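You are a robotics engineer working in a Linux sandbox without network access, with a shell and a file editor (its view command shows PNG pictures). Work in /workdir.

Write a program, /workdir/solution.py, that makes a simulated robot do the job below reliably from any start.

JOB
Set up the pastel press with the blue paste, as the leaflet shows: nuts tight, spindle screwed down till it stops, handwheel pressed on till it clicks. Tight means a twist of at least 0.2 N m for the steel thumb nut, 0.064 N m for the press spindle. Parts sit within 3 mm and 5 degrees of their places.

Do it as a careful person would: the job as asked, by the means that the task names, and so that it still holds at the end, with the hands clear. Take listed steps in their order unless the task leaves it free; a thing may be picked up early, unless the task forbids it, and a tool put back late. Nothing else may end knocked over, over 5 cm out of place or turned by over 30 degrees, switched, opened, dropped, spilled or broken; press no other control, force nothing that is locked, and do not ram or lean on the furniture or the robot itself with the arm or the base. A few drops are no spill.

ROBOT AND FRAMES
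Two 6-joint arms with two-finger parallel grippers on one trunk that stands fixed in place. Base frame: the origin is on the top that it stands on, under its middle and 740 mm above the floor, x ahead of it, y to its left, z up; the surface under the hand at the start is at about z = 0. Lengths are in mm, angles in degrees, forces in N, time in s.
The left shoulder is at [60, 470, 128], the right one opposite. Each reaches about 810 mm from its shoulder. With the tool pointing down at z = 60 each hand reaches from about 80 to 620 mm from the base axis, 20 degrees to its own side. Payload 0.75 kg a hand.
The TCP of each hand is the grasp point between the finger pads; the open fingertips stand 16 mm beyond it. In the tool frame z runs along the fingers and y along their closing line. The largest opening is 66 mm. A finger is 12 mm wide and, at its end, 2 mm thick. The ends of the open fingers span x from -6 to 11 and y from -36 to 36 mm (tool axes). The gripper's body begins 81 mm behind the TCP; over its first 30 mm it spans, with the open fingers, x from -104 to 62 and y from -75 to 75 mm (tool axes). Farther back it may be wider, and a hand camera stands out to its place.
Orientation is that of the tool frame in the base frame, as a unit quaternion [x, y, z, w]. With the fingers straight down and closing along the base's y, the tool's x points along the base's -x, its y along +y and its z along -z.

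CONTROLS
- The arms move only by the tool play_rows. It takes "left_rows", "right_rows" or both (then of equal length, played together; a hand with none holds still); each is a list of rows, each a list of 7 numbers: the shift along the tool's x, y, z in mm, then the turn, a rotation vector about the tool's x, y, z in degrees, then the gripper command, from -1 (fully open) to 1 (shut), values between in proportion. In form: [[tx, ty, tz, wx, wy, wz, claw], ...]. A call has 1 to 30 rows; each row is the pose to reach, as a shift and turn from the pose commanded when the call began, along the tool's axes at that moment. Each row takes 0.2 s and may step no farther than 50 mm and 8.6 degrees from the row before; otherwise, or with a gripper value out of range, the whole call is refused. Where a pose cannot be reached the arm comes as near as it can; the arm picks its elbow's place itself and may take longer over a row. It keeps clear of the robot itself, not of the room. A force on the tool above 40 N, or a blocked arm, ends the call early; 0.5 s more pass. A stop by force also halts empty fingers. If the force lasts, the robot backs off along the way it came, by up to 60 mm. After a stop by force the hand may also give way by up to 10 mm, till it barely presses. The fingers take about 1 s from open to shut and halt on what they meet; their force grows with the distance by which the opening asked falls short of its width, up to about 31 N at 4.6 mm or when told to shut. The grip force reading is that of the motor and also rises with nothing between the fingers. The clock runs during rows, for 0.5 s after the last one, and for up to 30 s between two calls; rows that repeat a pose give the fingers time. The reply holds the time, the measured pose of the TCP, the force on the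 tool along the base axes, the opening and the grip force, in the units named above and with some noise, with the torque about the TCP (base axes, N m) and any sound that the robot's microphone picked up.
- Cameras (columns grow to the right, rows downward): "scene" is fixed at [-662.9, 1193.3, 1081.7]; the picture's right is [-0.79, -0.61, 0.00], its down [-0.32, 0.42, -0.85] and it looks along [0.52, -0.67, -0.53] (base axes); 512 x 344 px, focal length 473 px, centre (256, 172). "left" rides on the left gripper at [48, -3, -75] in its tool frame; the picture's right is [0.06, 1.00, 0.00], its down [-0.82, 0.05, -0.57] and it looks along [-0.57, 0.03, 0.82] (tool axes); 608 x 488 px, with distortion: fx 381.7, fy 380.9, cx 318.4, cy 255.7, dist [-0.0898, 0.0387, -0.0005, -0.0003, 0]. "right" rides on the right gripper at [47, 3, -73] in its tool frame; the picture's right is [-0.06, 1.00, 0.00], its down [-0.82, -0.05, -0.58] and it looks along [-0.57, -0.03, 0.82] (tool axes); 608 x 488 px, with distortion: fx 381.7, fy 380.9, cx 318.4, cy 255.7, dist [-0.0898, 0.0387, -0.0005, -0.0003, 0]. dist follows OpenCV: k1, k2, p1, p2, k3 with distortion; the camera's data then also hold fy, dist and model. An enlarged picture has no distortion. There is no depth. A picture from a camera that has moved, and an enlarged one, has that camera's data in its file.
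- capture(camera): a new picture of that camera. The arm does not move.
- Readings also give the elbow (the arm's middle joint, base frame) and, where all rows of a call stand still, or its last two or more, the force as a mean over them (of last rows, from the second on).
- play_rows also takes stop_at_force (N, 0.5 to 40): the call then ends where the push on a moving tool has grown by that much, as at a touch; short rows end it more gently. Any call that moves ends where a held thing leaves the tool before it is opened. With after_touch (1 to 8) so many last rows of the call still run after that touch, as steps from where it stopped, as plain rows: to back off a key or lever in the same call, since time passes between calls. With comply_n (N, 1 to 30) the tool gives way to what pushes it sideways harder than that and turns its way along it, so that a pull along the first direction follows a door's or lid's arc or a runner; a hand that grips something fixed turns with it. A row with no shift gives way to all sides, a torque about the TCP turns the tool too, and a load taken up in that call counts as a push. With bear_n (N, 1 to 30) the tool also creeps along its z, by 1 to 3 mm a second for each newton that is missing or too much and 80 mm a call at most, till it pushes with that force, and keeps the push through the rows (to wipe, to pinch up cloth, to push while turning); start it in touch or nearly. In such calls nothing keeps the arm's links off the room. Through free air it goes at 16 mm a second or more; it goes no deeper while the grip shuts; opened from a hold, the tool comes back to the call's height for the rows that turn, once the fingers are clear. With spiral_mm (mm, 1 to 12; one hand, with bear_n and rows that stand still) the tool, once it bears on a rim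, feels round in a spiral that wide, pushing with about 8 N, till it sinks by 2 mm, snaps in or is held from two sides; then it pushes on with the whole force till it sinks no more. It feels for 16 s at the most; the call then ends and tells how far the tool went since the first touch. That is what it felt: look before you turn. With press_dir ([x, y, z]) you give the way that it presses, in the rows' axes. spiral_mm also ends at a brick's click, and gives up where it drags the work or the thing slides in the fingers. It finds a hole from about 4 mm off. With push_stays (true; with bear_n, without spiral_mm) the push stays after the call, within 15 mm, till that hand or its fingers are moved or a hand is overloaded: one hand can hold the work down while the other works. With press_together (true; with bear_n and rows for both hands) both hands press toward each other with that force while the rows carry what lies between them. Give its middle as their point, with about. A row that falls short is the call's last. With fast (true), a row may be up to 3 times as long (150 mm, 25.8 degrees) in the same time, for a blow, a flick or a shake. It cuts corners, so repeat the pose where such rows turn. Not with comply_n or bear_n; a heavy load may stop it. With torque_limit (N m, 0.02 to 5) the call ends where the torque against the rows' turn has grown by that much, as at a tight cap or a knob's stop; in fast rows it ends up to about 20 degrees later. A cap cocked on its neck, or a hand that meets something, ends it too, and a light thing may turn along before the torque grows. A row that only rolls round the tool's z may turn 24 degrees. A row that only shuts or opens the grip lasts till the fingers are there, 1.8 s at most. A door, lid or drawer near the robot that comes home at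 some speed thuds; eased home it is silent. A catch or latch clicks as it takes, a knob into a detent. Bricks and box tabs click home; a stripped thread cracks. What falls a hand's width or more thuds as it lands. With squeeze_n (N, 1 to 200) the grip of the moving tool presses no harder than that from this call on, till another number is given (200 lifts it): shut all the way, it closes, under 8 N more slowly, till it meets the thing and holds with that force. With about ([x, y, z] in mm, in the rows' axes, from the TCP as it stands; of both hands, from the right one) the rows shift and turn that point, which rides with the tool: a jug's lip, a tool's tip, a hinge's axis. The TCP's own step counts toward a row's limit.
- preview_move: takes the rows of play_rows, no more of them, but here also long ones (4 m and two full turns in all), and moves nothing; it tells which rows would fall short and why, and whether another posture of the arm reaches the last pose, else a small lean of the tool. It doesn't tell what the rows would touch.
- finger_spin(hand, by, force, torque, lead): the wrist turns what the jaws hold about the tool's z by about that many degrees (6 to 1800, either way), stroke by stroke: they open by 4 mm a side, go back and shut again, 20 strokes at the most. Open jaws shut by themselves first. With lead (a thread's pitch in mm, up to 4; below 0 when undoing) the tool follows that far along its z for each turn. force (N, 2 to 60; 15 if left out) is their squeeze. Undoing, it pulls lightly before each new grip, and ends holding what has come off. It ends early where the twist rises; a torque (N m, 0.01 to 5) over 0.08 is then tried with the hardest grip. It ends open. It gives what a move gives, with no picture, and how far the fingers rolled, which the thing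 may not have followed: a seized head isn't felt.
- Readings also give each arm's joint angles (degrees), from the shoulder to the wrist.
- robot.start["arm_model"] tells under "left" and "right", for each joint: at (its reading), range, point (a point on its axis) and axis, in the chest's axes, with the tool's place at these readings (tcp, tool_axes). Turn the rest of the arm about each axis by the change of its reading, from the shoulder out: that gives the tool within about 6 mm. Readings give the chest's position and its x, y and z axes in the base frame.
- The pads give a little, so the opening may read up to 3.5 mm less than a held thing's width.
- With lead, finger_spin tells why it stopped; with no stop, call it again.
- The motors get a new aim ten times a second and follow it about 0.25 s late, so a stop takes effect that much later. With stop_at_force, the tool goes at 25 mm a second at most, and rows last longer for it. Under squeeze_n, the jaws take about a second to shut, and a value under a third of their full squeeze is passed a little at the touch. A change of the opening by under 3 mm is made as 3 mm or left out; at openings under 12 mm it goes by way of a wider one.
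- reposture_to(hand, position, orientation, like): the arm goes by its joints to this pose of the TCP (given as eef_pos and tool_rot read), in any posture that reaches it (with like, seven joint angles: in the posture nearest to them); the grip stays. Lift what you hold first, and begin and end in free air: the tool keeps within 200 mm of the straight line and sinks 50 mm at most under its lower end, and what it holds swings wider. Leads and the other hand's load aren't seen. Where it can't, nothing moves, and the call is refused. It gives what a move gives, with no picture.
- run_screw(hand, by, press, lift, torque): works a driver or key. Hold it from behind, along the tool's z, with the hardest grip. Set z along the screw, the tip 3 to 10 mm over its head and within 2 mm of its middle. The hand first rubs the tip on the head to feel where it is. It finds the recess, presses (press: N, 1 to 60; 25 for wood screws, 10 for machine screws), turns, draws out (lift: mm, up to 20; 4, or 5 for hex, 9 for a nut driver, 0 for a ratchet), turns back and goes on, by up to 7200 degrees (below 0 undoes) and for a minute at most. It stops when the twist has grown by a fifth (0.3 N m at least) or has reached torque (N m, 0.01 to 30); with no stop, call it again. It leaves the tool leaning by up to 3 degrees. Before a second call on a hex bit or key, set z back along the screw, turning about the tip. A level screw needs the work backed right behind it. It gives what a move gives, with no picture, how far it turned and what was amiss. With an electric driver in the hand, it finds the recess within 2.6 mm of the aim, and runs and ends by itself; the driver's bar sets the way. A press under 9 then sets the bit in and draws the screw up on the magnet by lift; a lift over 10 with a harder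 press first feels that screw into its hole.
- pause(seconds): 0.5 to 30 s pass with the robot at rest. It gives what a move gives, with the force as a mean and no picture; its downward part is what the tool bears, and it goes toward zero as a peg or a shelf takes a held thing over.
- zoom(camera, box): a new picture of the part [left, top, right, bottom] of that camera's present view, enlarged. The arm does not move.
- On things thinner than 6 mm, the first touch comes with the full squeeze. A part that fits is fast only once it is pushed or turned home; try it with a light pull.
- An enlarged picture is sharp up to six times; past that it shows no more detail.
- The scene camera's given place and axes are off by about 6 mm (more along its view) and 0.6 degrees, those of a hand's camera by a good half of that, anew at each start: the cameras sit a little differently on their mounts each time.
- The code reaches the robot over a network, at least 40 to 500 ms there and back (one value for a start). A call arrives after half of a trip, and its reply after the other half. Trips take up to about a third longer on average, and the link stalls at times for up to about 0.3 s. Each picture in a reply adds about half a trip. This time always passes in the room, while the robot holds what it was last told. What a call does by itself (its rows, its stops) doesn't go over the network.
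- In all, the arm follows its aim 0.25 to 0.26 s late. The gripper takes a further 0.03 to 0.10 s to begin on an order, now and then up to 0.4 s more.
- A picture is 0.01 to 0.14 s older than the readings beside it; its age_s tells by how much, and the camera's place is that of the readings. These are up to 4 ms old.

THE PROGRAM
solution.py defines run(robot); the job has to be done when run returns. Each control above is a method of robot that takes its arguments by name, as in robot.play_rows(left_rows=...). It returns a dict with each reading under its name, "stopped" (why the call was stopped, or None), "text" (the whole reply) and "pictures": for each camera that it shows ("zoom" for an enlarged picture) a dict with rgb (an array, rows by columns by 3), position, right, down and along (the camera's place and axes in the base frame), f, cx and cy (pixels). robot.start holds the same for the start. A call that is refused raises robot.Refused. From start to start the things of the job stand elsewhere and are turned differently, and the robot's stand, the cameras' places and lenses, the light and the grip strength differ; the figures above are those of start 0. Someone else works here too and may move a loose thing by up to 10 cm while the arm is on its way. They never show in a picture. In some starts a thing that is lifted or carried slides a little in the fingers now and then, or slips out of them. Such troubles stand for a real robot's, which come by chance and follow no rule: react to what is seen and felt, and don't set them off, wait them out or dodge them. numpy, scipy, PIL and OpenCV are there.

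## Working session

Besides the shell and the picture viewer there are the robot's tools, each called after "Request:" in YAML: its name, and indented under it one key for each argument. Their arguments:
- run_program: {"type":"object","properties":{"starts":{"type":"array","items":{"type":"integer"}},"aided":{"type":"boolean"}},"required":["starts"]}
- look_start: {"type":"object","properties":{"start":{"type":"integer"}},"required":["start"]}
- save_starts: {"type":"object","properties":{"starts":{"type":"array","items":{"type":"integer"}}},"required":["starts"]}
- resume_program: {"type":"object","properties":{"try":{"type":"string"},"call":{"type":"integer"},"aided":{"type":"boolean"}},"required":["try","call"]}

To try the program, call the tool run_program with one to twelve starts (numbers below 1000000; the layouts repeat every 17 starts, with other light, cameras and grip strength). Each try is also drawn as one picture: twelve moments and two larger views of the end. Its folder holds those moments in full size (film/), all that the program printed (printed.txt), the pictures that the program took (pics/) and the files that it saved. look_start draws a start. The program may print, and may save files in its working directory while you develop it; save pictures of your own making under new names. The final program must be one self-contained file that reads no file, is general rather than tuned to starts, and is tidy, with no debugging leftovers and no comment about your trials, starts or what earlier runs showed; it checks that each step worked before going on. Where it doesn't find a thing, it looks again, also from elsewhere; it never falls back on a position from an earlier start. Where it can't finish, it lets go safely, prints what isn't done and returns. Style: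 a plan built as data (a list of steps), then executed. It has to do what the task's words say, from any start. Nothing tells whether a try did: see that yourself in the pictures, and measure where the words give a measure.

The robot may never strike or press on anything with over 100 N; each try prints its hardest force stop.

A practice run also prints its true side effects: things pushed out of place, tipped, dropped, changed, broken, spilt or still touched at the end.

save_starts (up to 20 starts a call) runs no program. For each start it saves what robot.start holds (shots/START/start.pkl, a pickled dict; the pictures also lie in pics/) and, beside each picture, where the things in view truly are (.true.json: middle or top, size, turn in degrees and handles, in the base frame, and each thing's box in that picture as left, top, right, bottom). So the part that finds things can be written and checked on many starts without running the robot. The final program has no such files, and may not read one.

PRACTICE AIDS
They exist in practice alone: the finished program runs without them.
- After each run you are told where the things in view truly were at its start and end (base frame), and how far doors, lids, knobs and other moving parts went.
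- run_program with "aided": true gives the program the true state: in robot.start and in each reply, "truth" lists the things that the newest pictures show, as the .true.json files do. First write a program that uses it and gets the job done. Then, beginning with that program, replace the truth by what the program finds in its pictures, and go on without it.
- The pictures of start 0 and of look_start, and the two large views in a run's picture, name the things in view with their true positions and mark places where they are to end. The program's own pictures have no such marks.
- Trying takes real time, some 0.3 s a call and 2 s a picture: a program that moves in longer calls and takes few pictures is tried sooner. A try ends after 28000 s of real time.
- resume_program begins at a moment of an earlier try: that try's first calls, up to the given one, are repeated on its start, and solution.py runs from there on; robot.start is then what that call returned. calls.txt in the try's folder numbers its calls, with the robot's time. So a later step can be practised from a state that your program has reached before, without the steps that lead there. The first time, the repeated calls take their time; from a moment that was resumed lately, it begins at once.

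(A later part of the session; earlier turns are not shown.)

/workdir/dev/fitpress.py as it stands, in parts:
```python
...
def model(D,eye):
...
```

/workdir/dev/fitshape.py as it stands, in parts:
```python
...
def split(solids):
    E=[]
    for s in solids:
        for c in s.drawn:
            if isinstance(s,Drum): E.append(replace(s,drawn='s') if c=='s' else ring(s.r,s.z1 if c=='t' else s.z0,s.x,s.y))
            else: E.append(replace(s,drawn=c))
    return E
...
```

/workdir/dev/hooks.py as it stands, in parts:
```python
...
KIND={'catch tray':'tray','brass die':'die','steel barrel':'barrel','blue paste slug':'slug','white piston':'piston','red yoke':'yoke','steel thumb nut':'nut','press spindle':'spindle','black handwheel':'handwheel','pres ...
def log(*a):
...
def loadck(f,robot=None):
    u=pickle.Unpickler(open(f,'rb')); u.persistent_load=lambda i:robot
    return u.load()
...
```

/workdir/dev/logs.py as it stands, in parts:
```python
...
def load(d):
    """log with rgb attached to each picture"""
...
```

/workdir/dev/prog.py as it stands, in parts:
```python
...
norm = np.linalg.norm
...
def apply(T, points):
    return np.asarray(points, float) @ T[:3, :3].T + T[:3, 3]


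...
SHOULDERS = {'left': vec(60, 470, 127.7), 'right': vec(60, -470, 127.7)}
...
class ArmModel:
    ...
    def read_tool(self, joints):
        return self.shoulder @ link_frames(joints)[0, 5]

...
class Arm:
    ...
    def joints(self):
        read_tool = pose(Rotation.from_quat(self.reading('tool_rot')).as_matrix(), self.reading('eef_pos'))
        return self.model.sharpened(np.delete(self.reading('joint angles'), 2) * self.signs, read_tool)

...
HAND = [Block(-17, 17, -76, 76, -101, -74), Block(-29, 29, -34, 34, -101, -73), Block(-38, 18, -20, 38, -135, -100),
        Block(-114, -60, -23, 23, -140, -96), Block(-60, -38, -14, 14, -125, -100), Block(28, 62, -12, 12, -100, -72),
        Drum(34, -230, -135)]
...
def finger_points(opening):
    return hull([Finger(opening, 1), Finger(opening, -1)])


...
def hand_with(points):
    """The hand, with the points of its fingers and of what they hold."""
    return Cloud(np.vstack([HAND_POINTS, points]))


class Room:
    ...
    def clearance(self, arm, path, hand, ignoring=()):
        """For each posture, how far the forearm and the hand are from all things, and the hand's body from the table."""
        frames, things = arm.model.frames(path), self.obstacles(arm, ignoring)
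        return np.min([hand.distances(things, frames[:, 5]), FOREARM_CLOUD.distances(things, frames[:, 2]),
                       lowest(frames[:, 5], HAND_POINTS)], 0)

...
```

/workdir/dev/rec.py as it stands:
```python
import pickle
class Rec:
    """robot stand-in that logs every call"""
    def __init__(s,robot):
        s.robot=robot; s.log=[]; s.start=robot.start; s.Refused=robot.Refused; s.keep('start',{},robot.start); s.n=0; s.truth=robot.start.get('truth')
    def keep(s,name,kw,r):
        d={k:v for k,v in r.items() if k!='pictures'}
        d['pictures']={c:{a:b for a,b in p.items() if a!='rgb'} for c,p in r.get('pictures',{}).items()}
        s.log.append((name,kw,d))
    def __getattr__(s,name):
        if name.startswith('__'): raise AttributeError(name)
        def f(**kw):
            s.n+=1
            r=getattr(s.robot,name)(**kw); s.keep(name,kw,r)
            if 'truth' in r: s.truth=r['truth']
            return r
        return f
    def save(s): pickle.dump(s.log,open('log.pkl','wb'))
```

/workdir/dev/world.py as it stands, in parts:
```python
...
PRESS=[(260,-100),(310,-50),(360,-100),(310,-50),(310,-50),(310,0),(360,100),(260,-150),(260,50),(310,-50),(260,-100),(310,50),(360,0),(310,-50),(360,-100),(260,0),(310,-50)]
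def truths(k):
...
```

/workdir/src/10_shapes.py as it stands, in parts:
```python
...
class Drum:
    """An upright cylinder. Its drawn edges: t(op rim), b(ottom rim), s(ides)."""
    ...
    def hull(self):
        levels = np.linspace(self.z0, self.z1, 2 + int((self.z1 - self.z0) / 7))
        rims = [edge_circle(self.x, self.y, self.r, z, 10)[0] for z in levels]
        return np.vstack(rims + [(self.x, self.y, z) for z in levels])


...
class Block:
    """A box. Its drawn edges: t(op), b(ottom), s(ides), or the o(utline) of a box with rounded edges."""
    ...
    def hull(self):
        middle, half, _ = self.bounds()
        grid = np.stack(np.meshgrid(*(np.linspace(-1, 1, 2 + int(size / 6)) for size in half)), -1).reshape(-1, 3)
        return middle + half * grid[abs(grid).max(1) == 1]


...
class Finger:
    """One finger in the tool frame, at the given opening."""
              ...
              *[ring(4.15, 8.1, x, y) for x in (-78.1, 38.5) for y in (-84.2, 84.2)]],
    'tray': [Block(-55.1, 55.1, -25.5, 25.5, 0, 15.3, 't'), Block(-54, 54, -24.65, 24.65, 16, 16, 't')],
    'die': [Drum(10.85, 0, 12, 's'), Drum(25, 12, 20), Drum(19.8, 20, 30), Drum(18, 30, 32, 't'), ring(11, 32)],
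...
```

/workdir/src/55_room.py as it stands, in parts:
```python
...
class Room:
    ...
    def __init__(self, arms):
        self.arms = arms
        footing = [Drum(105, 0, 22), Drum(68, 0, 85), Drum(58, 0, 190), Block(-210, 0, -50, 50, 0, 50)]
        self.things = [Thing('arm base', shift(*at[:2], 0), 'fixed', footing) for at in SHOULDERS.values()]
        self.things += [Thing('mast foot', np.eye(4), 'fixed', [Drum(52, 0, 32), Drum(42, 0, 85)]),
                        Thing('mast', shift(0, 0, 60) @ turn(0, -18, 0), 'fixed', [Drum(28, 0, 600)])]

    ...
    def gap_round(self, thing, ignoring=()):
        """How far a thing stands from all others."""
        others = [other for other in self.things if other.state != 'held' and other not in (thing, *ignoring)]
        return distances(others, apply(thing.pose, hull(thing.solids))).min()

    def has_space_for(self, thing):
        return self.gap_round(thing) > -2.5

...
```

```bash
cd /workdir && cat src/80_work.py; cat dev/devrun.py dev/hooks.py; cat tools/build.sh
```

```text
# ---------------------------------------------------------------- doing the work

ATTEMPTS = 8


class Fitter:
    """Carries out the steps of the plan."""

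    def __init__(self, robot):
        readings = dict(robot.start)
        self.arms = [Arm(side, robot, readings) for side in ('left', 'right')]
        self.room = Room(self.arms)
        self.eyes = Eyes(self.arms, self.room)
        self.planner = Planner(self.room)
        self.part = None

    def carry_out(self, step):
        """Do a step's actions in turn. One that fails is tried again, and so are all if the part is off the press."""
        done, self.part = 0, None
        for _ in range(ATTEMPTS):
            try:
                for action in step.actions[done:]:
                    log('ACTION', action, step.kind, self.arms[0].readings['clock'])  #D
                    getattr(self, action)(step)
                    done += 1
                return
            except Trouble as trouble:
                log('TROUBLE', trouble)  #D
                print(f'While trying to {step.title}: {trouble}.')
                self.back_off()
                done = done if self.part and self.part.state == 'fitted' else 0
        raise Trouble(f'it was not possible to {step.title}')

    def back_off(self):
        """After trouble: note what has been dropped, and lift each working hand clear."""
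        for arm in self.arms:
            if arm.held and not arm.has_load():
                arm.held.pose = arm.tool @ arm.hold
                self.eyes.lose(arm.held)
                arm.held = None
            if not arm.held and arm.claw == 1:
                arm.jaws(arm.opening + 10)
            if abs(arm.joints - REST).max() > 8:
                arm.sweep(np.linspace(arm.joints, arm.model.joints_for(arm.run_up(arm.tool)), 6)[1:])

    # ---- handling

    def confirm(self, arm, thing):
        """Look at a thing again and learn where just it is."""
        if not self.eyes.sight(self.eyes.look(arm), thing, 0.5):
            self.eyes.lose(thing)
            raise Trouble(f'the {thing.kind} is not where it was')

    def reach(self, arm, thing, grasp):
        """Bring the open fingers round a thing, looking at it on the way; grasp is the tool's pose in its frame."""
        points = hull(thing.solids)
        widest = apply(thing.pose, points[abs(apply(inv(grasp), points)[:, 1]) > GRIPS[thing.kind].width / 2 - 3])
        above = widest[:, 2].max() - lowest(thing.pose @ grasp, finger_points(0)) + 5
        self.room.park(but=arm)
        arm.set_jaws(approach_opening(thing.kind))
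        self.room.travel(arm, arm.model.joints_for(arm.drawn_back(thing.pose @ grasp, 90)))
        self.confirm(arm, thing)
        arm.come_down_to(raised(thing.pose @ grasp, above))
        self.confirm(arm, thing)
        arm.settle(apply(raised(thing.pose @ grasp, above), PAD), PAD, 1.0)
        if arm.lower((thing.pose @ grasp)[2, 3]) > 3.5:
            raise Trouble(f'the fingers do not get round the {thing.kind}')

    def grip(self, move, thing):
        """Take hold of a thing as a move asks."""
        arm, grip, grasp = move.arm, GRIPS[thing.kind], inv(thing.pose) @ move.start @ inv(move.hold)
        log('GRIP', thing.kind, arm.side, 'cost', move.cost, 'lean', 180 - tilt(move.hold), thing.at)  #D
        self.reach(arm, thing, grasp)
        miss = apply(inv(arm.tool) @ thing.pose @ grasp, PAD) - PAD
        arm.jaws(0, squeeze_n=grip.squeeze)
        log('gripped', miss, arm.opening, arm.reading('finger_force'), arm.reading('force'))  #D
        if abs(arm.opening + 1 - grip.width) > 3:
            raise Trouble(f'the {thing.kind} was not gripped')
        self.eyes.calibration.forget(thing)
        arm.held, arm.hold, thing.state = thing, shift(*miss * (1, 0, 1)) @ move.hold, 'held'

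    def let_go(self, arm, thing):
        """Open the fingers and draw them back."""
        arm.held = None
        arm.jaws(max(release_opening(thing.kind), arm.opening))
        arm.line(arm.drawn_back(arm.tool, 45), step=8)

    def check(self, arm, thing):
        """See that a part is where it was meant to be left."""
        view = self.eyes.look(arm)
        guess, doubt = inv(view.camera) @ thing.pose, vec(1.5, 1.5, 2, 1, 1, 0 if is_round(thing) else 2)
        fit = view.align(thing.solids, guess, np.diag(doubt ** 2), self.eyes.blockers(view, thing))
        miss = untwist(inv(guess) @ fit.pose)
        log('check', thing.kind, fit.score, fit.count, miss); show(view, thing.solids, fit.pose); log(None, thing, self.eyes.press)  #D
        if fit.count < 25:
            top = view.project(apply(inv(view.camera), [[(*thing.at[:2], thing.top)]]))
            if sample(view.colours[FACES[thing.kind].colour], top).mean() > 0.5:
                return
        elif fit.score > 0.45 and norm(miss[:3]) < 3 and norm(miss[3:]) < 4:
            self.eyes.calibration.add(view, thing, fit)
            return
        raise Trouble(f'the {thing.kind} does not sit as it should')

    # ---- the actions that the plan names

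    def deliver(self, step):
        """Bring the step's part to the press and leave it at its release."""
        arm = next((arm for arm in self.arms if arm.held), None) or self.fetch(step)
        self.part, press = arm.held, self.eyes.press
        seat = self.hover(arm, step)
        release = shift(*press.pose[:3, :3] @ step.release) @ seat
        if step.entry[:2] != step.release[:2]:
            arm.line(raised(release, step.entry[2] + 3) @ inv(arm.hold), step=6)
        gap = arm.lower((release @ inv(arm.hold))[2, 3])
        log('lowered', gap, untwist(arm.tool @ arm.hold @ inv(release) @ shift(*release[:3, 3])) - np.r_[release[:3, 3], 0, 0, 0])  #D
        if gap > 3:
            arm.line(raised(arm.tool, step.entry[2] - step.release[2]), step=5)
            raise Trouble(f'the {step.kind} does not go in')
        self.part.pose, self.part.state = release if step.actions[1:] else seat, 'fitted'
        self.let_go(arm, self.part)
        self.check(arm, self.part)

    def fetch(self, step):
        """Pick up a part for a step, so that it can be led to its seat. Gives the arm that holds it."""
        if not self.room.all(step.kind, 'loose'):
            self.eyes.search(step.kind)
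        finish = partial(self.planner.on_press, step=step)
        move, thing = min(((self.planner.best_move(thing, finish, holds(step.kind)), thing)
                           for thing in self.room.all(step.kind, 'loose')), key=lambda entry: entry[0].cost)
        if move.arm is None:
            raise Trouble(f'the {step.kind} is out of reach')
        self.grip(move, thing)
        move.arm.line(raised(move.arm.tool, 35), step=10)
        return move.arm

    def hover(self, arm, step):
        """Carry the held part to just above its entry. Gives its pose in the seat."""
        press, base = self.eyes.press, self.room.all(step.onto)[0]
        way = self.planner.on_press(arm, arm.held, arm.hold, step)
        if way.place is None:
            raise Trouble(f'the {step.kind} cannot be fitted as it is held')
        seat = inv(press.pose) @ way.place
        above = shift(*step.entry + 3 * UP) @ seat
        self.room.travel(arm, arm.model.joints_for(arm.run_up(press.pose @ above @ inv(arm.hold))))
        for _ in range(5):
            view = self.eyes.look(arm)
            self.eyes.sight_held(view, arm)
            for thing in dict.fromkeys([press, base]):
                self.eyes.sight(view, thing)
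            centred = pose(press.pose[:3, :3], base.at * (1, 1, 0))
            miss = untwist(inv(centred @ above) @ arm.tool @ arm.hold)
            log('hover', miss); log(None, Thing(step.kind, arm.tool @ arm.hold), press)  #D
            if norm(miss[:2]) < 0.9 and -2.5 < miss[2] < 6 and norm(miss[3:]) < 1.2:
                return centred @ seat
            if norm(miss[:3]) > 5 or norm(miss[3:]) > 0.8:
                arm.come_down_to(centred @ above @ inv(arm.hold))
            arm.settle((centred @ above)[:3, 3], arm.hold[:3, 3], 0.5)
        raise Trouble(f'the {step.kind} cannot be lined up')

    def slide_home(self, step):
        """Take the part by its outer end and slide it along the press's plate, up to its stop."""
        part, press = self.part, self.eyes.press
        move = self.planner.best_move(part, partial(self.planner.on_table, place=raised(press.pose @ step.seat, 1.5)),
                                      [*holds(step.kind, 44), *holds(step.kind, -44)])
        if move.arm is None:
            raise Trouble(f'the end of the {step.kind} is out of reach')
        arm, seat, forward = move.arm, inv(press.pose) @ move.end, press.pose[:3, 0]
        self.grip(move, part)
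        arm.line(press.pose @ shift(-3, 0, 0) @ seat @ inv(arm.hold), step=6)
        free = arm.reading('force') @ forward
        for _ in range(6):
            log('   slide', (inv(press.pose) @ arm.tool @ arm.hold - seat)[:3, 3], arm.reading('force'))  #D
            if arm.reading('force') @ forward < free - 5 or not arm.glide(2.5 * forward):
                break
        part.pose, part.state = press.pose @ step.seat, 'fitted'
        self.let_go(arm, part)
        self.check(arm, part)

    def screw_down(self, step):
        """Turn the part stroke by stroke till its twist rises, the last turn slowly, and then make it tight."""
        part, thread = self.part, THREADS[step.kind]
        stroke = self.planner.best_stroke(part, step)
        if stroke.arm is None:
            raise Trouble(f'no hand can turn the {step.kind}')
        log('STROKE', stroke.arm.side, stroke.angle, 180 - tilt(stroke.grasp))  #D
        self.reach(stroke.arm, part, stroke.grasp)
        self.eyes.calibration.forget(part)
        left = 360 * (part.at[2] - step.seat[2, 3]) / thread.pitch
        while True:
            angle, pace = (min(stroke.angle, left - 140), 22) if left > 200 else (min(stroke.angle, 150), 6)
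            if self.turn_once(stroke, angle, np.clip(left, 0, angle) * thread.pitch / 360, pace, 0.1):
                break
            left -= angle
            if left < -540:
                raise Trouble(f'the {step.kind} turns without getting tight')
        log('run down, left', left)  #D
        if not any(self.turn_once(stroke, 45, 0, 3, torque) for torque in np.linspace(thread.aim, 1.1 * thread.tight, 4)):
            raise Trouble(f'the {step.kind} is not tight yet')
        part.pose = raised(part.pose, step.seat[2, 3] - part.at[2])
        self.let_go(stroke.arm, part)
        self.check(stroke.arm, part)

    def turn_once(self, stroke, angle, sink, pace, torque):
        """Grip the part, turn it, let go and turn back. Tells whether its twist rose to the torque."""
        arm, part, start = stroke.arm, self.part, self.part.pose @ stroke.grasp
        arm.lower(start[2, 3] + 1)
        arm.set_jaws(0)
        arm.swivel(start, part.at, angle, sink, pace, torque_limit=float(torque), squeeze_n=200)
        stop, gripped = arm.readings['stopped'] or '', abs(arm.opening + 1 - GRIPS[part.kind].width) < 3
        turned = (heading(start[:, 1]) - heading(arm.tool[:, 1]) + 10) % 360 - 10 if stop else angle
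        log('   turn', angle, turned, torque, arm.opening, arm.reading('wrist_torque'), arm.reading('force'), apply(arm.tool, PAD * (0, 0, 1)) - apply(start, PAD * (0, 0, 1)))  #D
        part.pose = raised(part.pose, -sink * turned / angle)
        arm.set_jaws(GRIPS[part.kind].width + 12)
        if stop:
            arm.play([arm.command])
            arm.anchor()
        if not gripped or stop and 'torque' not in stop:
            raise Trouble(f'the fingers came off the {part.kind}')
        arm.swivel(screwed(part.pose @ stroke.grasp, part.at, turned, 0), part.at, -turned, 0, 22)
        return bool(stop)

    def press_home(self, step):
        """Bear on the middle of the part with the shut fingers till it is heard to snap."""
        part, move = self.part, self.planner.best_push(self.part)
        if move.start is None:
            raise Trouble(f'no hand can press on the {step.kind}')
        arm, touch = move.arm, move.start @ inv(move.hold)
        log('PUSH', arm.side, move.cost, 180 - tilt(touch))  #D
        self.room.park(but=arm)
        self.room.travel(arm, arm.model.joints_for(arm.run_up(raised(touch, 8))))
        arm.jaws(0, squeeze_n=200)
        arm.come_down_to(raised(touch, 6))
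        arm.settle(apply(raised(touch, 6), FINGERTIP), FINGERTIP, 1.0)
        for _ in range(16):
            if not arm.glide(-5 * UP) or 'snap' in arm.readings['text'] or norm(arm.reading('force')) > 36:
                break
            log('   push', arm.tool[:3, 3] - touch[:3, 3], arm.reading('force'))  #D
        clicked = 'snap' in arm.readings['text']
        arm.line(arm.run_up(touch), step=6)
        if not clicked:
            raise Trouble(f'the {step.kind} did not click')
        self.eyes.calibration.forget(part)
        part.pose = raised(part.pose, step.seat[2, 3] - part.at[2])
        arm.jaws(WIDE_OPEN)
        self.check(arm, part)


def run(robot):
    fitter, to_do = Fitter(robot), list(PLAN)
    try:
        fitter.eyes.survey(['holder'] + [step.kind for step in PLAN])
        while to_do:
            fitter.carry_out(to_do[0])
            print(f'Done: {to_do.pop(0).title}.')
    except (Trouble, robot.Refused) as trouble:
        print(f'Stopped because {trouble}. Not done: {"; ".join(step.title for step in to_do)}.')
    fitter.room.park()
import sys; sys.path[:0]=['/workdir/dev','/workdir/tools']
from prog import *
import prog, hooks, traceback, shutil
from hooks import log, checkpoint
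from rec import Rec
def full(robot,upto=99,before=None):
    shutil.copy('/workdir/dev/prog.py','prog_used.txt')
    r=Rec(robot); hooks.S.update(rec=r,on=True)
    try:
        if r.start['clock']>1:
            f=hooks.restore(r)
            for a in f.arms: a.anchored=False
        else:
            f=Fitter(r); f.next=0
            f.eyes.survey(['holder']+[s.kind for s in PLAN]); checkpoint(f,'survey')
        if before: before(f)
        while f.next<min(upto,len(PLAN)):
            f.carry_out(PLAN[f.next]); f.next+=1; checkpoint(f,'done %d %s'%(f.next,PLAN[f.next-1].kind))
        f.room.park(); log('FINISHED',f.arms[0].readings['clock'])
    except Exception: log('FAILED',traceback.format_exc())
    finally: r.save()
"""development hooks: logging, overlays, checkpoints"""
import numpy as np, cv2, pickle, os, glob, io, time
np.set_printoptions(precision=2,suppress=True,linewidth=220)
S=dict(rec=None,base=0,on=False,fitter=None)
def ncall(): return S['base']+S['rec'].n if S['rec'] else 0
KIND={'catch tray':'tray','brass die':'die','steel barrel':'barrel','blue paste slug':'slug','white piston':'piston','red yoke':'yoke','steel thumb nut':'nut','press spindle':'spindle','black handwheel':'handwheel','press leaflet':'leaflet'}
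def log(*a):
    if a and a[0] is None:
        import prog
        th,press=a[1:]; T=[t for t in (S['rec'] and S['rec'].truth or []) if KIND.get(t['name'])==th.kind]
        if not T: return
        true=np.array([round((press.at[0]-10)/50)*50+10,round(press.at[1]/50)*50,0])
        h=prog.hull(th.solids); P=prog.shift(*true)@prog.inv(press.pose)@th.pose; mid=prog.apply(P,(0,0,h[:,2].max()/2))
        t=min(T,key=lambda t:np.linalg.norm(mid-t['centre']))
        a=('   TRUTH',th.kind,'true-believed',t['centre']-mid,'at',t['centre']-true,'yaw',t['yaw'],'tilt',t['tilt'],'believed tilt',prog.tilt(P))
    if S['on']:
        with open('log.txt','a') as f: print('[%d]'%ncall(),*[round(float(x),2) if isinstance(x,(float,np.floating)) else x for x in a],file=f)
    elif os.environ.get('V'): print(*[round(float(x),2) if isinstance(x,(float,np.floating)) else x for x in a])
def show(view,solids,place,c=(0,255,0)):
    if not S['on']: return
    import prog
    os.makedirs('ov',exist_ok=True)
    if not hasattr(view,'n'): view.n=ncall()
    f='ov/%04d.png'%view.n
    im=cv2.imread(f) if os.path.exists(f) else view.rgb[:,:,::-1].copy()
    _,px,_=view.outline(solids,place,[(view.fingers,prog.inv(view.model.mount))])
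    for u in px[::2]: cv2.circle(im,tuple(np.round(u*8).astype(int)),3,c,-1,cv2.LINE_AA,3)
    cv2.imwrite(f,im)
class P(pickle.Pickler):
    def persistent_id(s,o): return 'robot' if o is S['rec'] and o is not None else None
def loadck(f,robot=None):
    u=pickle.Unpickler(open(f,'rb')); u.persistent_load=lambda i:robot
    return u.load()
def checkpoint(fitter,name,pause=True):
    if not S['on']: return
    if pause: fitter.arms[0].call('pause',seconds=0.5)
    r=fitter.arms[0].readings; os.makedirs('ck',exist_ok=True)
    with open('ck/%04d_%s.pkl'%(ncall(),'_'.join('%.1f'%x for x in [r['clock'],*r['left_eef_pos'],*r['right_eef_pos']])),'wb') as f: P(f).dump(fitter)
    log('CHECKPOINT',name,r['clock'])
def restore(rec):
    r=rec.start; key=np.array([r['clock'],*r['left_eef_pos'],*r['right_eef_pos']])
    def d(f): return np.linalg.norm((np.array(os.path.basename(f)[:-4].split('_')[1:],float)-key)*[2,1,1,1,1,1,1])
    f=min(sorted(glob.glob('/workdir/runs/*/ck/*.pkl'),reverse=True),key=d,default=None)
    if f is None or d(f)>15: return None
    S['base']=int(os.path.basename(f)[:4]); log('restored',f,d(f))
    fit=loadck(f,rec); fit.arms[0].readings.update(r)
    import prog
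    for t in fit.room.things:
        if t.kind in prog.SHAPES: t.solids=prog.SHAPES[t.kind]
    return fit
#!/bin/sh
cd /workdir && cat src/*.py | python3 -c "import sys; print(sys.stdin.read().rstrip())" > dev/prog.py && python3 -c "import sys; sys.path.insert(0,'/workdir/dev'); import prog"
```

```bash
cd /workdir && cat dev/world.py; cat dev/corpus.py; ls runs/028_start0; cat runs/028_start0/printed.txt | cut -c1-260 | head -70; cat tools/lg.sh
```

```text
from replay import *
import json,glob
PRESS=[(260,-100),(310,-50),(360,-100),(310,-50),(310,-50),(310,0),(360,100),(260,-150),(260,50),(310,-50),(260,-100),(310,50),(360,0),(310,-50),(360,-100),(260,0),(310,-50)]
def truths(k):
    T={}
    for f in glob.glob(f'/workdir/shots/{k}/pics/*.true.json'):
        d=json.load(open(f))
        for t in (d if isinstance(d,list) else d.get('things',d)):
            if t['name'] in KIND: T[(KIND[t['name']],*t['centre'][:2])]=t['yaw']
    for f in glob.glob(f'/workdir/runs/01[45]_start{k}/log.pkl'):
        try: L=pickle.load(open(f,'rb'))
        except Exception: continue
        for n,kw,r in L:
            for t in r.get('truth',[]):
                if t['name'] in KIND and not any(o[0]==KIND[t['name']] and norm(vec(*o[1:])-t['centre'][:2])<9 for o in T): T[(KIND[t['name']],*t['centre'][:2])]=t['yaw']
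    return [(*a,v) for a,v in T.items()]
def world(k):
    f=Fake(); f.start=pickle.load(open(f'/workdir/shots/{k}/start.pkl','rb')); readings=dict(f.start)
    arms=[Arm(s,f,readings) for s in ('left','right')]; room=Room(arms); P=flat(*PRESS[k],0)
    room.things+=[Thing('press',P,'fixed'),Thing('holder',P@shift(-25,-220,0)),Thing('wall',P,'fixed',[Block(425,900,-900,900,0,900)])]
    for t in truths(k):
        if t[0]=='leaflet':
            yaw=t[3]+90; c=apply(flat(t[1],t[2],yaw),(-96+10,0,0)); room.things.append(standing('leaflet',c[0],c[1],yaw))
        else: room.things.append(true_thing(t))
    return arms,room
"""views of aided runs with the true poses of things (in the program's frame)"""
import sys; sys.path[:0]=['/workdir/dev','/workdir/tools']
import numpy as np, cv2, pickle, glob, os, hooks
from prog import *
from hooks import KIND
np.set_printoptions(precision=2,suppress=True,linewidth=220)
class LazyView(View):
    @property
    def rgb(s):
        if CACHE.get('f')!=s.file: CACHE.update(f=s.file,rgb=cv2.imread(s.file)[:,:,::-1].copy())
        return CACHE['rgb']
    @rgb.setter
    def rgb(s,v): pass
CACHE={}
def views_of(run,ck=-1):
    d='/workdir/runs/'+run; L=pickle.load(open(d+'/log.pkl','rb'))
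    f=hooks.loadck(sorted(glob.glob(d+'/ck/*.pkl'))[ck]); press=f.eyes.press; press.solids=SHAPES['press']
    W=press.pose@inv(shift(round((press.at[0]-10)/50)*50+10,round(press.at[1]/50)*50,0))
    files=[x for x in sorted(glob.glob(d+'/pics/*.png'),key=lambda f:int(os.path.basename(f).split('_')[0])) if not os.path.basename(x).startswith('000_')]
    out=[]; k=0; R=f.arms[0].readings
    for i,(n,kw,r) in enumerate(L):
        pics=r['pictures']
        if n=='capture' and kw['camera']!='scene':
            arm=f.arms[kw['camera']=='right']; p=dict(pics[kw['camera']],rgb=None)
            v=LazyView(p,arm.model,arm.model.sharpened(arm.joints,camera_pose(p)@inv(arm.model.read_mount),0.02),arm.opening)
            v.file,v.call,v.run,v.arm=files[k],i,run,arm
            v.things=[press,Thing('holder',press.pose@shift(-25,-220,0))]
            for t in r.get('truth',[]):
                kind=KIND.get(t['name'])
                if kind and kind!='leaflet':
                    z=t['foot_top_z'][0]; z=177.7 if kind=='nut' and z==178 else 159.5 if kind=='spindle' and z in(159,160) else z
                    th=Thing(kind,W@flat(*t['centre'][:2],t['yaw']+90*(kind=='tray'),z)); th.tilt=t['tilt']; th.t=t
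                    th.held=arm.reading('finger_force')>4 and norm(apply(v.tool,PAD)-t['centre'])<32 and abs(arm.opening-GRIPS[kind].width)<4
                    v.things.append(th)
            out.append(v)
        if i: k+=len(pics)
        R.update(r)
    return f,out
def draw(view,items,scale=1.0,crop=None):
    im=cv2.resize(view.rgb[:,:,::-1],None,fx=scale,fy=scale,interpolation=cv2.INTER_CUBIC).copy()
    for solids,place,c in items:
        _,px,_=view.outline(solids,place,[(view.fingers,inv(view.model.mount))])
        for u in px: cv2.circle(im,tuple(np.round(((u+.5)*scale-.5)*8).astype(int)),int(4*max(1,scale/2)),c,-1,cv2.LINE_AA,3)
    if crop is not None:
        (x,y),h=crop; im=cv2.getRectSubPix(im,(int(2*h*scale),int(2*h*scale)),(float(x*scale),float(y*scale)))
    return im
def sheet(ims,cols,out='/workdir/tmp/a.png'):
    h=max(i.shape[0] for i in ims); w=max(i.shape[1] for i in ims); M=np.zeros((-(-len(ims)//cols)*h,cols*w,3),np.uint8)
    for k,i in enumerate(ims): M[k//cols*h:k//cols*h+i.shape[0],k%cols*w:k%cols*w+i.shape[1]]=i
    cv2.imwrite(out,M)
calls.txt
ck
film
film.png
log.pkl
log.txt
ov
pics
printed.txt
prog_used.txt
solution.py
While trying to slide the catch tray under the bridge: the left arm does not come to rest where it should.
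While trying to put the blue paste in the barrel: the slug is not where it was.
While trying to tighten the right thumb nut: the fingers came off the nut.
While trying to tighten the right thumb nut: the nut is not tight yet.
#!/bin/sh
# lg.sh RUN from to [exclude-regex]
awk -v a=$2 -v b=$3 '{n=substr($1,2)+0; if($1 ~ /^\[/){on=(n>=a&&n<=b)}; if(on)print}' /workdir/runs/$1/log.txt | grep -Ev "${4:-route}" | sed 's/np.int32//g; s/  */ /g; s/\[ /[/g; s/ \]/]/g' | cut -c1-${W:-200}
```

```bash
cd /workdir && grep -h "robot's body\|would meet" runs/028_*/log.txt | cut -c1-220 | sort | uniq -c | head -20; grep -l "robot's body" runs/028_*/log.txt; cat dev/rec.py; cat tools/calls.py
```

```text
import pickle
class Rec:
    """robot stand-in that logs every call"""
    def __init__(s,robot):
        s.robot=robot; s.log=[]; s.start=robot.start; s.Refused=robot.Refused; s.keep('start',{},robot.start); s.n=0; s.truth=robot.start.get('truth')
    def keep(s,name,kw,r):
        d={k:v for k,v in r.items() if k!='pictures'}
        d['pictures']={c:{a:b for a,b in p.items() if a!='rgb'} for c,p in r.get('pictures',{}).items()}
        s.log.append((name,kw,d))
    def __getattr__(s,name):
        if name.startswith('__'): raise AttributeError(name)
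        def f(**kw):
            s.n+=1
            r=getattr(s.robot,name)(**kw); s.keep(name,kw,r)
            if 'truth' in r: s.truth=r['truth']
            return r
        return f
    def save(s): pickle.dump(s.log,open('log.pkl','wb'))
import pickle,sys,numpy as np,glob
np.set_printoptions(precision=1,suppress=True,linewidth=200)
d=glob.glob('/workdir/runs/%s*'%sys.argv[1])[0]
L=pickle.load(open(d+'/log.pkl','rb')); n=len(open(d+'/calls.txt').read().strip().split('\n')); base=n-(len(L)-1)
a=int(sys.argv[2]) if len(sys.argv)>2 else 0; b=int(sys.argv[3]) if len(sys.argv)>3 else 99999
for i,(name,kw,r) in enumerate(L):
    k=base+i
    if not a<=k<=b: continue
    side=kw.get('hand') or kw.get('camera') or ('left' if 'left_rows' in kw else 'right')
    extra=[l for l in r['text'].split('\n') if not l.startswith(('clock','left_','right_','chest')) and 'joints allow' not in l]
    if len(sys.argv)==2 and not (r['stopped'] or (extra and name not in('capture','start'))): continue
    if name in('capture','zoom'): print(k,name,side); continue
    rows=kw.get(side+'_rows',[])
    print(k,name,side,len(rows),np.array(rows[-1]) if rows else '',{x:y for x,y in kw.items() if 'rows' not in x and x not in('hand','position','orientation','like')},r['clock'],r[side+'_eef_pos'],'F',r[side+'_force'],'T',r[side+'_wrist_torque'],'w',r[side+'_width'],r[side+'_finger_force'],r['stopped'],extra)
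```

```bash
cd /workdir && grep -h "cut short" runs/028_*/log.txt | cut -c1-220 | sed 's/^\[[0-9]*\]//' | sed 's/[0-9.]\+/N/g' | sort | uniq -c | sort -rn | head -20; grep -h TROUBLE runs/028_*/log.txt | sed 's/^\[[0-9]*\]//' | sort | uniq -c | sort -rn
python3 - <<'E'
import json,glob,collections
C=collections.Counter()
for k in range(17):
    S=set()
    for f in glob.glob(f'/workdir/shots/{k}/pics/*.true.json'):
        d=json.load(open(f))
        for t in (d if isinstance(d,list) else d.get('things',d)): S.add((t['name'],str(t.get('size'))))
    C.update(S)
for k,v in C.items(): print(k,v)
import pickle
for f in sorted(glob.glob('/workdir/runs/0*/log.pkl')):
    try: L=pickle.load(open(f,'rb'))
    except Exception as e: continue
    for i,(n,kw,r) in enumerate(L):
        if 'body' in r.get('text',''): print(f,i,n,r['stopped'],[l[:250] for l in r['text'].split('\n') if 'body' in l], r.get('left_eef_pos'), r.get('right_eef_pos'))
E
```

```text
     29     ! cut short stopped in row N (right hand): the torque grew by the amount asked; the commanded pose is now the measured one
     12     ! cut short stopped in row N (left hand): the torque grew by the amount asked; the commanded pose is now the measured one
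      3     ! cut short chest axes: [[N, N, N], [N, N, N], [N, N, N]]
      1     ! cut short stops so far: N, the hardest at N N
      1     ! cut short stopped in row N (right hand): the force on the tool passed its limit at N N (the readings are from after the stop); the commanded pose is now the measured one
      1     ! cut short stopped in row N (left hand): the held thing left the tool; the commanded pose is now the measured one
     16  TROUBLE no nut is to be seen
     13  TROUBLE no tray is to be seen
     11  TROUBLE the yoke does not go in
      8  TROUBLE the tray is out of reach
      8  TROUBLE the nut is not tight yet
      6  TROUBLE the tray is not where it was
      4  TROUBLE the right arm does not come to rest where it should
      3  TROUBLE the slug does not go in
      3  TROUBLE the nut does not sit as it should
      2  TROUBLE the tray was not gripped
      2  TROUBLE the tray does not sit as it should
      2  TROUBLE the right arm was stopped on its way
      2  TROUBLE the nut is not where it was
      2  TROUBLE the left arm does not come to rest where it should
      2  TROUBLE the fingers came off the nut
      1  TROUBLE the spindle is not tight yet
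      1  TROUBLE the slug is not where it was
      1  TROUBLE the left hand was stopped on its way
      1  TROUBLE the handwheel is not where it was
      1  TROUBLE the handwheel does not go in
      1  TROUBLE the die has left the fingers
('steel barrel', '[50.0, 50.0, 70.0]') 17
('blue paste slug', '[38.0, 38.0, 46.0]') 17
('press leaflet', '[420.0, 193.0, 265.0]') 16
('black handwheel', '[58.0, 58.0, 18.0]') 16
('brass die', '[50.0, 50.0, 32.0]') 17
('steel thumb nut', '[27.0, 27.0, 15.0]') 17
('catch tray', '[51.0, 110.0, 16.0]') 17
('red yoke', '[150.0, 34.0, 22.0]') 17
('press spindle', '[28.0, 28.0, 73.0]') 16
('white piston', '[39.0, 39.0, 32.0]') 17
('purple paste tub', '[82.0, 82.0, 79.0]') 1
('yellow paste tub', '[82.0, 82.0, 79.0]') 1
('green paste tub', '[82.0, 82.0, 79.0]') 3
/workdir/runs/028_start1/log.pkl 670 play_rows None ["right hand out of reach, approached as far as the arm can: row 18 (row 18: the arm would meet the robot's body; short by 17.0 mm and 1.0 degrees)"] [287.9, 471.3, 329.1] [26.1, -585.4, 107.7]
/workdir/runs/028_start5/log.pkl 69 play_rows None ["left hand out of reach, approached as far as the arm can: row 10 (row 10: the arm would meet the robot's body; short by 6.0 mm and 0.0 degrees)"] [211.3, 387.8, 44.2] [284.2, -469.5, 332.4]
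/workdir/runs/028_start7/log.pkl 665 play_rows None ["right hand out of reach, approached as far as the arm can: row 13 (row 13: the arm would meet the robot's body; short by 8.0 mm and 0.0 degrees)"] [284.9, 469.4, 329.6] [28.1, -355.8, 111.0]
```

View /workdir/runs/028_start0/film.png

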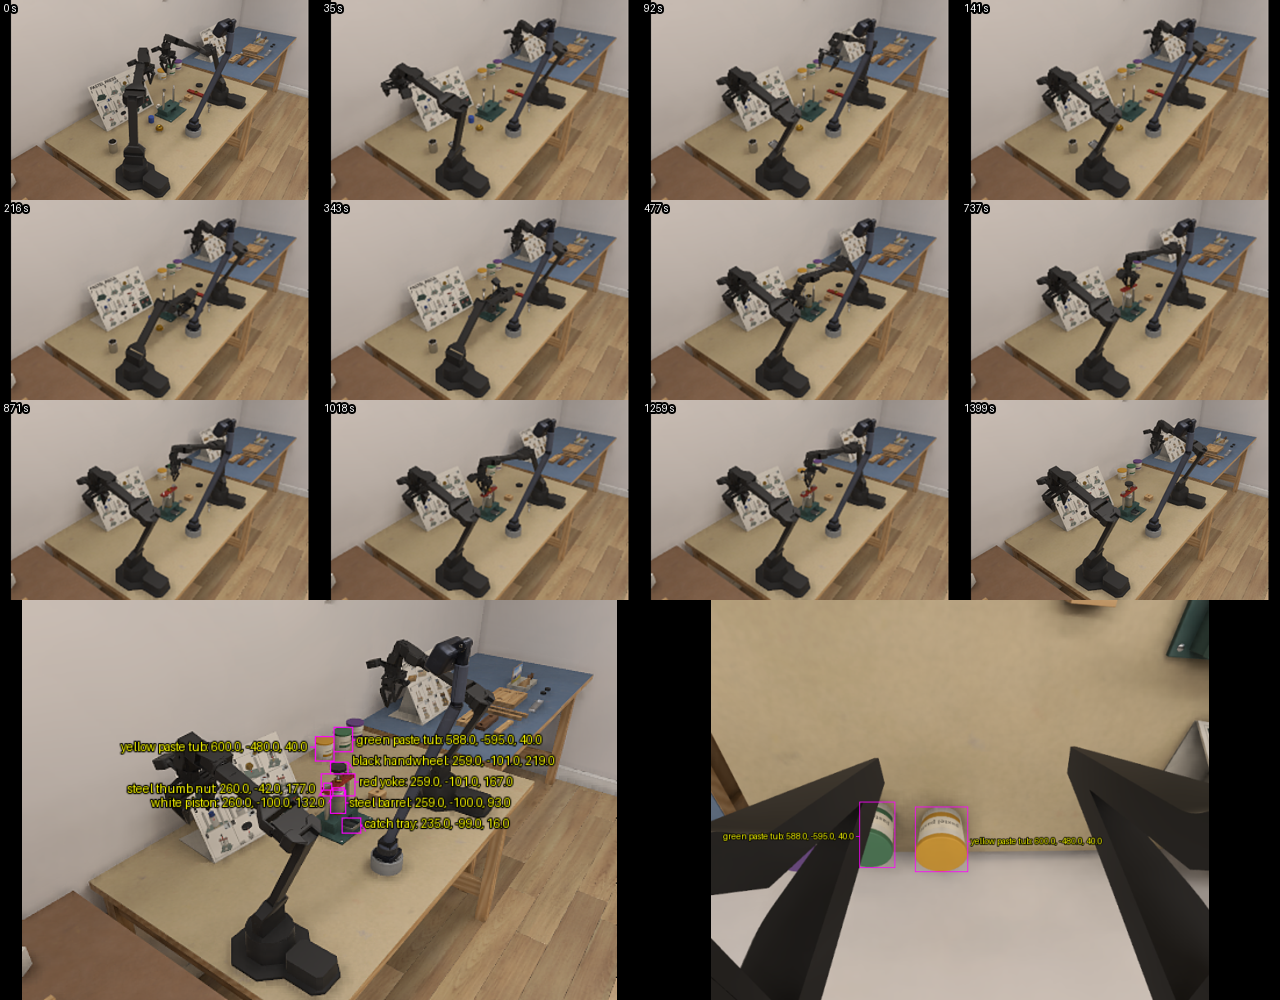

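```bash
cd /workdir && cat > tmp/u1.py <<'E'
import sys; sys.path[:0]=['/workdir/dev']
from corpus import *
for run,i,side in (('028_start1',670,1),('028_start5',69,0),('028_start7',665,1)):
    d='/workdir/runs/'+run; L=pickle.load(open(d+'/log.pkl','rb'))
    f=hooks.loadck(sorted(glob.glob(d+'/ck/*.pkl'))[0]); a=f.arms[side]; a.readings.update(L[i][2])
    T=a.model.read_tool(a.joints); print(a.joints)
    for s in HAND+[Finger(a.opening,1),Finger(a.opening,-1)]:
        P=apply(T,s.hull())-SHOULDERS[a.side]*(1,1,0); r=norm(P[:,:2],axis=1); k=r.argmin(); print('   ',type(s).__name__,r[k].round(),P[k])
    print(f.room.clearance(a,a.joints[None],hand_with(finger_points(a.opening))))
# tub positions
import collections
for k in range(17):
    S={}
    for f in glob.glob(f'/workdir/runs/0*_start{k}/log.pkl')[-3:]:
        try: L=pickle.load(open(f,'rb'))
        except Exception: continue
        for n,kw,r in L:
            for t in r.get('truth',[]):
                if t['name'] not in KIND: S[t['name']]=t['centre'][:2]
    print(k,S)
E
python3 tmp/u1.py
```

```text
[ -89.4     0.5   133.65  -10.35  101.4  -122.83]
    Block 145.0 [ -44.55 -137.67  212.3 ]
    Block 149.0 [ -13.32 -148.77  183.84]
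    Block 165.0 [  -2.79 -165.27  204.89]
    Block 152.0 [  68.04 -136.03  216.9 ]
    Block 168.0 [  27.91 -165.69  194.05]
    Block 188.0 [ -50.3  -180.89  147.31]
    Drum 205.0 [   0.22 -205.2   208.55]
    Finger 102.0 [-53.42 -86.91 127.2 ]
    Finger 116.0 [ -18.29 -114.87   74.54]
[40.]
[-28.79 -24.01 151.43   0.3   52.09 -49.12]
    Block 110.0 [108.27 -16.67 144.83]
    Block 127.0 [111.47 -60.24 144.87]
    Block 131.0 [120.1  -52.68 178.95]
    Block 202.0 [198.44 -39.89 184.69]
    Block 189.0 [181.03 -55.92 169.53]
    Block 128.0 [ 88.08 -92.26 143.67]
    Drum 136.0 [120.13 -64.46 273.96]
    Finger 109.0 [103.69 -32.34 109.79]
    Finger 184.0 [ 136.75 -122.46  110.14]
[13.7]
[ 84.66  -0.24 134.49  12.57 101.9  117.32]
    Block 139.0 [-30.2  135.2  216.28]
    Block 145.0 [ -1.58 145.05 184.77]
    Block 169.0 [ 20.06 167.58 190.24]
    Block 151.0 [ 72.83 132.41 206.21]
    Block 165.0 [ 41.38 159.5  190.7 ]
    Block 184.0 [-40.36 179.76 152.75]
    Drum 201.0 [ 17.66 200.23 208.51]
    Finger 115.0 [-19.99 113.35  76.22]
    Finger 100.0 [-50.91  86.43 132.09]
[34.96]
0 {'yellow paste tub': [600.0, -480.0], 'green paste tub': [588.0, -595.0], 'purple paste tub': [600.0, -710.0]}
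1 {'yellow paste tub': [650.0, -430.0], 'green paste tub': [638.0, -545.0], 'purple paste tub': [650.0, -660.0]}
2 {'yellow paste tub': [700.0, -480.0], 'green paste tub': [688.0, -595.0], 'purple paste tub': [700.0, -710.0], 'plaster cube': [620.0, 910.0]}
3 {'yellow paste tub': [650.0, -430.0], 'green paste tub': [638.0, -545.0], 'purple paste tub': [650.0, -660.0]}
4 {'yellow paste tub': [650.0, -430.0], 'green paste tub': [638.0, -545.0], 'purple paste tub': [650.0, -660.0], 'plaster cube': [570.0, 960.0]}
5 {'yellow paste tub': [650.0, -380.0], 'green paste tub': [638.0, -495.0], 'purple paste tub': [650.0, -610.0]}
6 {'green paste tub': [688.0, -395.0], 'yellow paste tub': [700.0, -280.0], 'purple paste tub': [700.0, -510.0]}
7 {'yellow paste tub': [600.0, -530.0], 'green paste tub': [588.0, -645.0], 'purple paste tub': [600.0, -760.0], 'plaster cube': [520.0, 860.0]}
8 {'green paste tub': [588.0, -445.0], 'purple paste tub': [600.0, -560.0], 'yellow paste tub': [600.0, -330.0]}
9 {'green paste tub': [638.0, -545.0], 'yellow paste tub': [650.0, -430.0], 'purple paste tub': [650.0, -660.0]}
10 {'yellow paste tub': [600.0, -480.0], 'green paste tub': [588.0, -595.0], 'purple paste tub': [600.0, -710.0]}
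11 {}
12 {'yellow paste tub': [700.0, -380.0], 'green paste tub': [688.0, -495.0], 'purple paste tub': [700.0, -610.0]}
13 {}
14 {'yellow paste tub': [700.0, -480.0], 'green paste tub': [688.0, -595.0]}
15 {}
16 {'yellow paste tub': [650.0, -430.0], 'green paste tub': [638.0, -545.0], 'purple paste tub': [650.0, -660.0]}
```

```bash
cd /workdir && python3 - <<'E'
import re
def sub(f,a,b,n=1):
    s=open(f).read(); assert s.count(a)>=1,(f,a); open(f,'w').write(s.replace(a,b) if n==0 else s.replace(a,b,n))
sub('src/10_shapes.py',"[Block(-55.1, 55.1, -25.5, 25.5, 0, 15.3, 't'), Block(-54, 54, -24.65, 24.65, 16, 16, 't')]","[Block(-55.1, 55.1, -25.5, 25.5, 0, 15.3, 't')]")
sub('src/55_room.py',"footing = [Drum(105, 0, 22), Drum(68, 0, 85), Drum(58, 0, 190), Block(-210, 0, -50, 50, 0, 50)]","footing = [Drum(102, 0, 22), Drum(68, 0, 90), Drum(110, 90, 190), Block(-210, 0, -50, 50, 0, 50)]")
sub('src/55_room.py',"return self.gap_round(thing) > -2.5","return self.gap_round(thing) > -4")
E
cat > tools/ed.py <<'E'
def sub(f,a,b,n=1):
    f='/workdir/src/'+[x for x in __import__('os').listdir('/workdir/src') if x.startswith(f)][0] if not '/' in f else f
    s=open(f).read(); assert s.count(a)>=1,(f,a); assert n==0 or s.count(a)==1,('many',f,a); open(f,'w').write(s.replace(a,b))
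E
sh tools/build.sh; cat tmp/t9.py; python3 - <<'E'
import sys; sys.path[:0]=['/workdir/dev']
from world import *
for k in range(17):
    T=[t for t in truths(k) if t[0]!='leaflet']; tubs=np.array([(340,-380),(328,-495),(340,-610)])+PRESS[k]
    d=[(norm(tubs-t[1:3],axis=1).min().round(),t[0]) for t in T]; P=np.array([t[1:3] for t in T])
    print(k,min(d),P.min(0),P.max(0))
E
```

```text
import sys; sys.path.insert(0,'dev')
from world import *
import prog
class A(Arm):
    joints=property(lambda s:s.q); opening=property(lambda s:s.w)
for k in map(int,sys.argv[1:]):
    arms,room=world(k); pl=Planner(room); out=[]; t0=time.time()
    for a in arms: a.__class__=A; a.q=REST; a.w=66
    d=lambda m:'--' if m.arm is None else '%s%d c%d'%(m.arm.side[0],round(180-tilt(m.hold))*np.sign(m.hold[0,2]),m.cost)
    for st in PLAN:
        c=room.all(st.kind,'loose'); P=room.all('press')[0].pose
        m,th=min(((pl.best_move(th,partial(pl.on_press,step=st),holds(st.kind)),th) for th in c),key=lambda e:e[0].cost)
        out.append(' '+st.kind[:3]+':'+d(m))
        th.pose,th.state=P@shift(*st.release)@st.seat,'fitted'
        if 'slide_home' in st.actions: out.append('/'+d(pl.best_move(th,partial(pl.on_table,place=raised(P@st.seat,1.5)),[*holds('tray',44),*holds('tray',-44)])))
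        if 'screw_down' in st.actions: s=pl.best_stroke(th,st); out.append('/--' if s.arm is None else '/%s%d:%d'%(s.arm.side[0],round(180-tilt(s.grasp)),s.angle))
        if 'press_home' in st.actions: out.append('/'+d(pl.best_push(th)))
        th.pose=P@st.seat
    print(k,PRESS[k],''.join(out),'%.1fs'%(time.time()-t0))
0 (np.float64(222.0), 'nut') [  30. -543.] [454. 412.]
1 (np.float64(300.0), 'nut') [ 125. -383.] [415. 390.]
2 (np.float64(297.0), 'nut') [  62. -367.] [482. 322.]
3 (np.float64(220.0), 'yoke') [ 137. -339.] [546. 252.]
4 (np.float64(340.0), 'nut') [   9. -423.] [407. 337.]
5 (np.float64(325.0), 'nut') [ 175. -279.] [484. 386.]
6 (np.float64(295.0), 'yoke') [ 119. -270.] [472. 347.]
7 (np.float64(309.0), 'yoke') [  38. -455.] [404. 248.]
8 (np.float64(358.0), 'nut') [ -10. -278.] [464. 441.]
9 (np.float64(300.0), 'handwheel') [ 101. -490.] [495. 437.]
10 (np.float64(242.0), 'yoke') [  90. -326.] [433. 292.]
11 (np.float64(333.0), 'handwheel') [ 143. -377.] [485. 285.]
12 (np.float64(289.0), 'handwheel') [  93. -294.] [514. 323.]
13 (np.float64(280.0), 'handwheel') [  28. -326.] [428. 361.]
14 (np.float64(189.0), 'nut') [ 183. -421.] [587. 318.]
15 (np.float64(147.0), 'spindle') [  37. -346.] [488. 372.]
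16 (np.float64(304.0), 'nut') [  93. -335.] [496. 389.]
```

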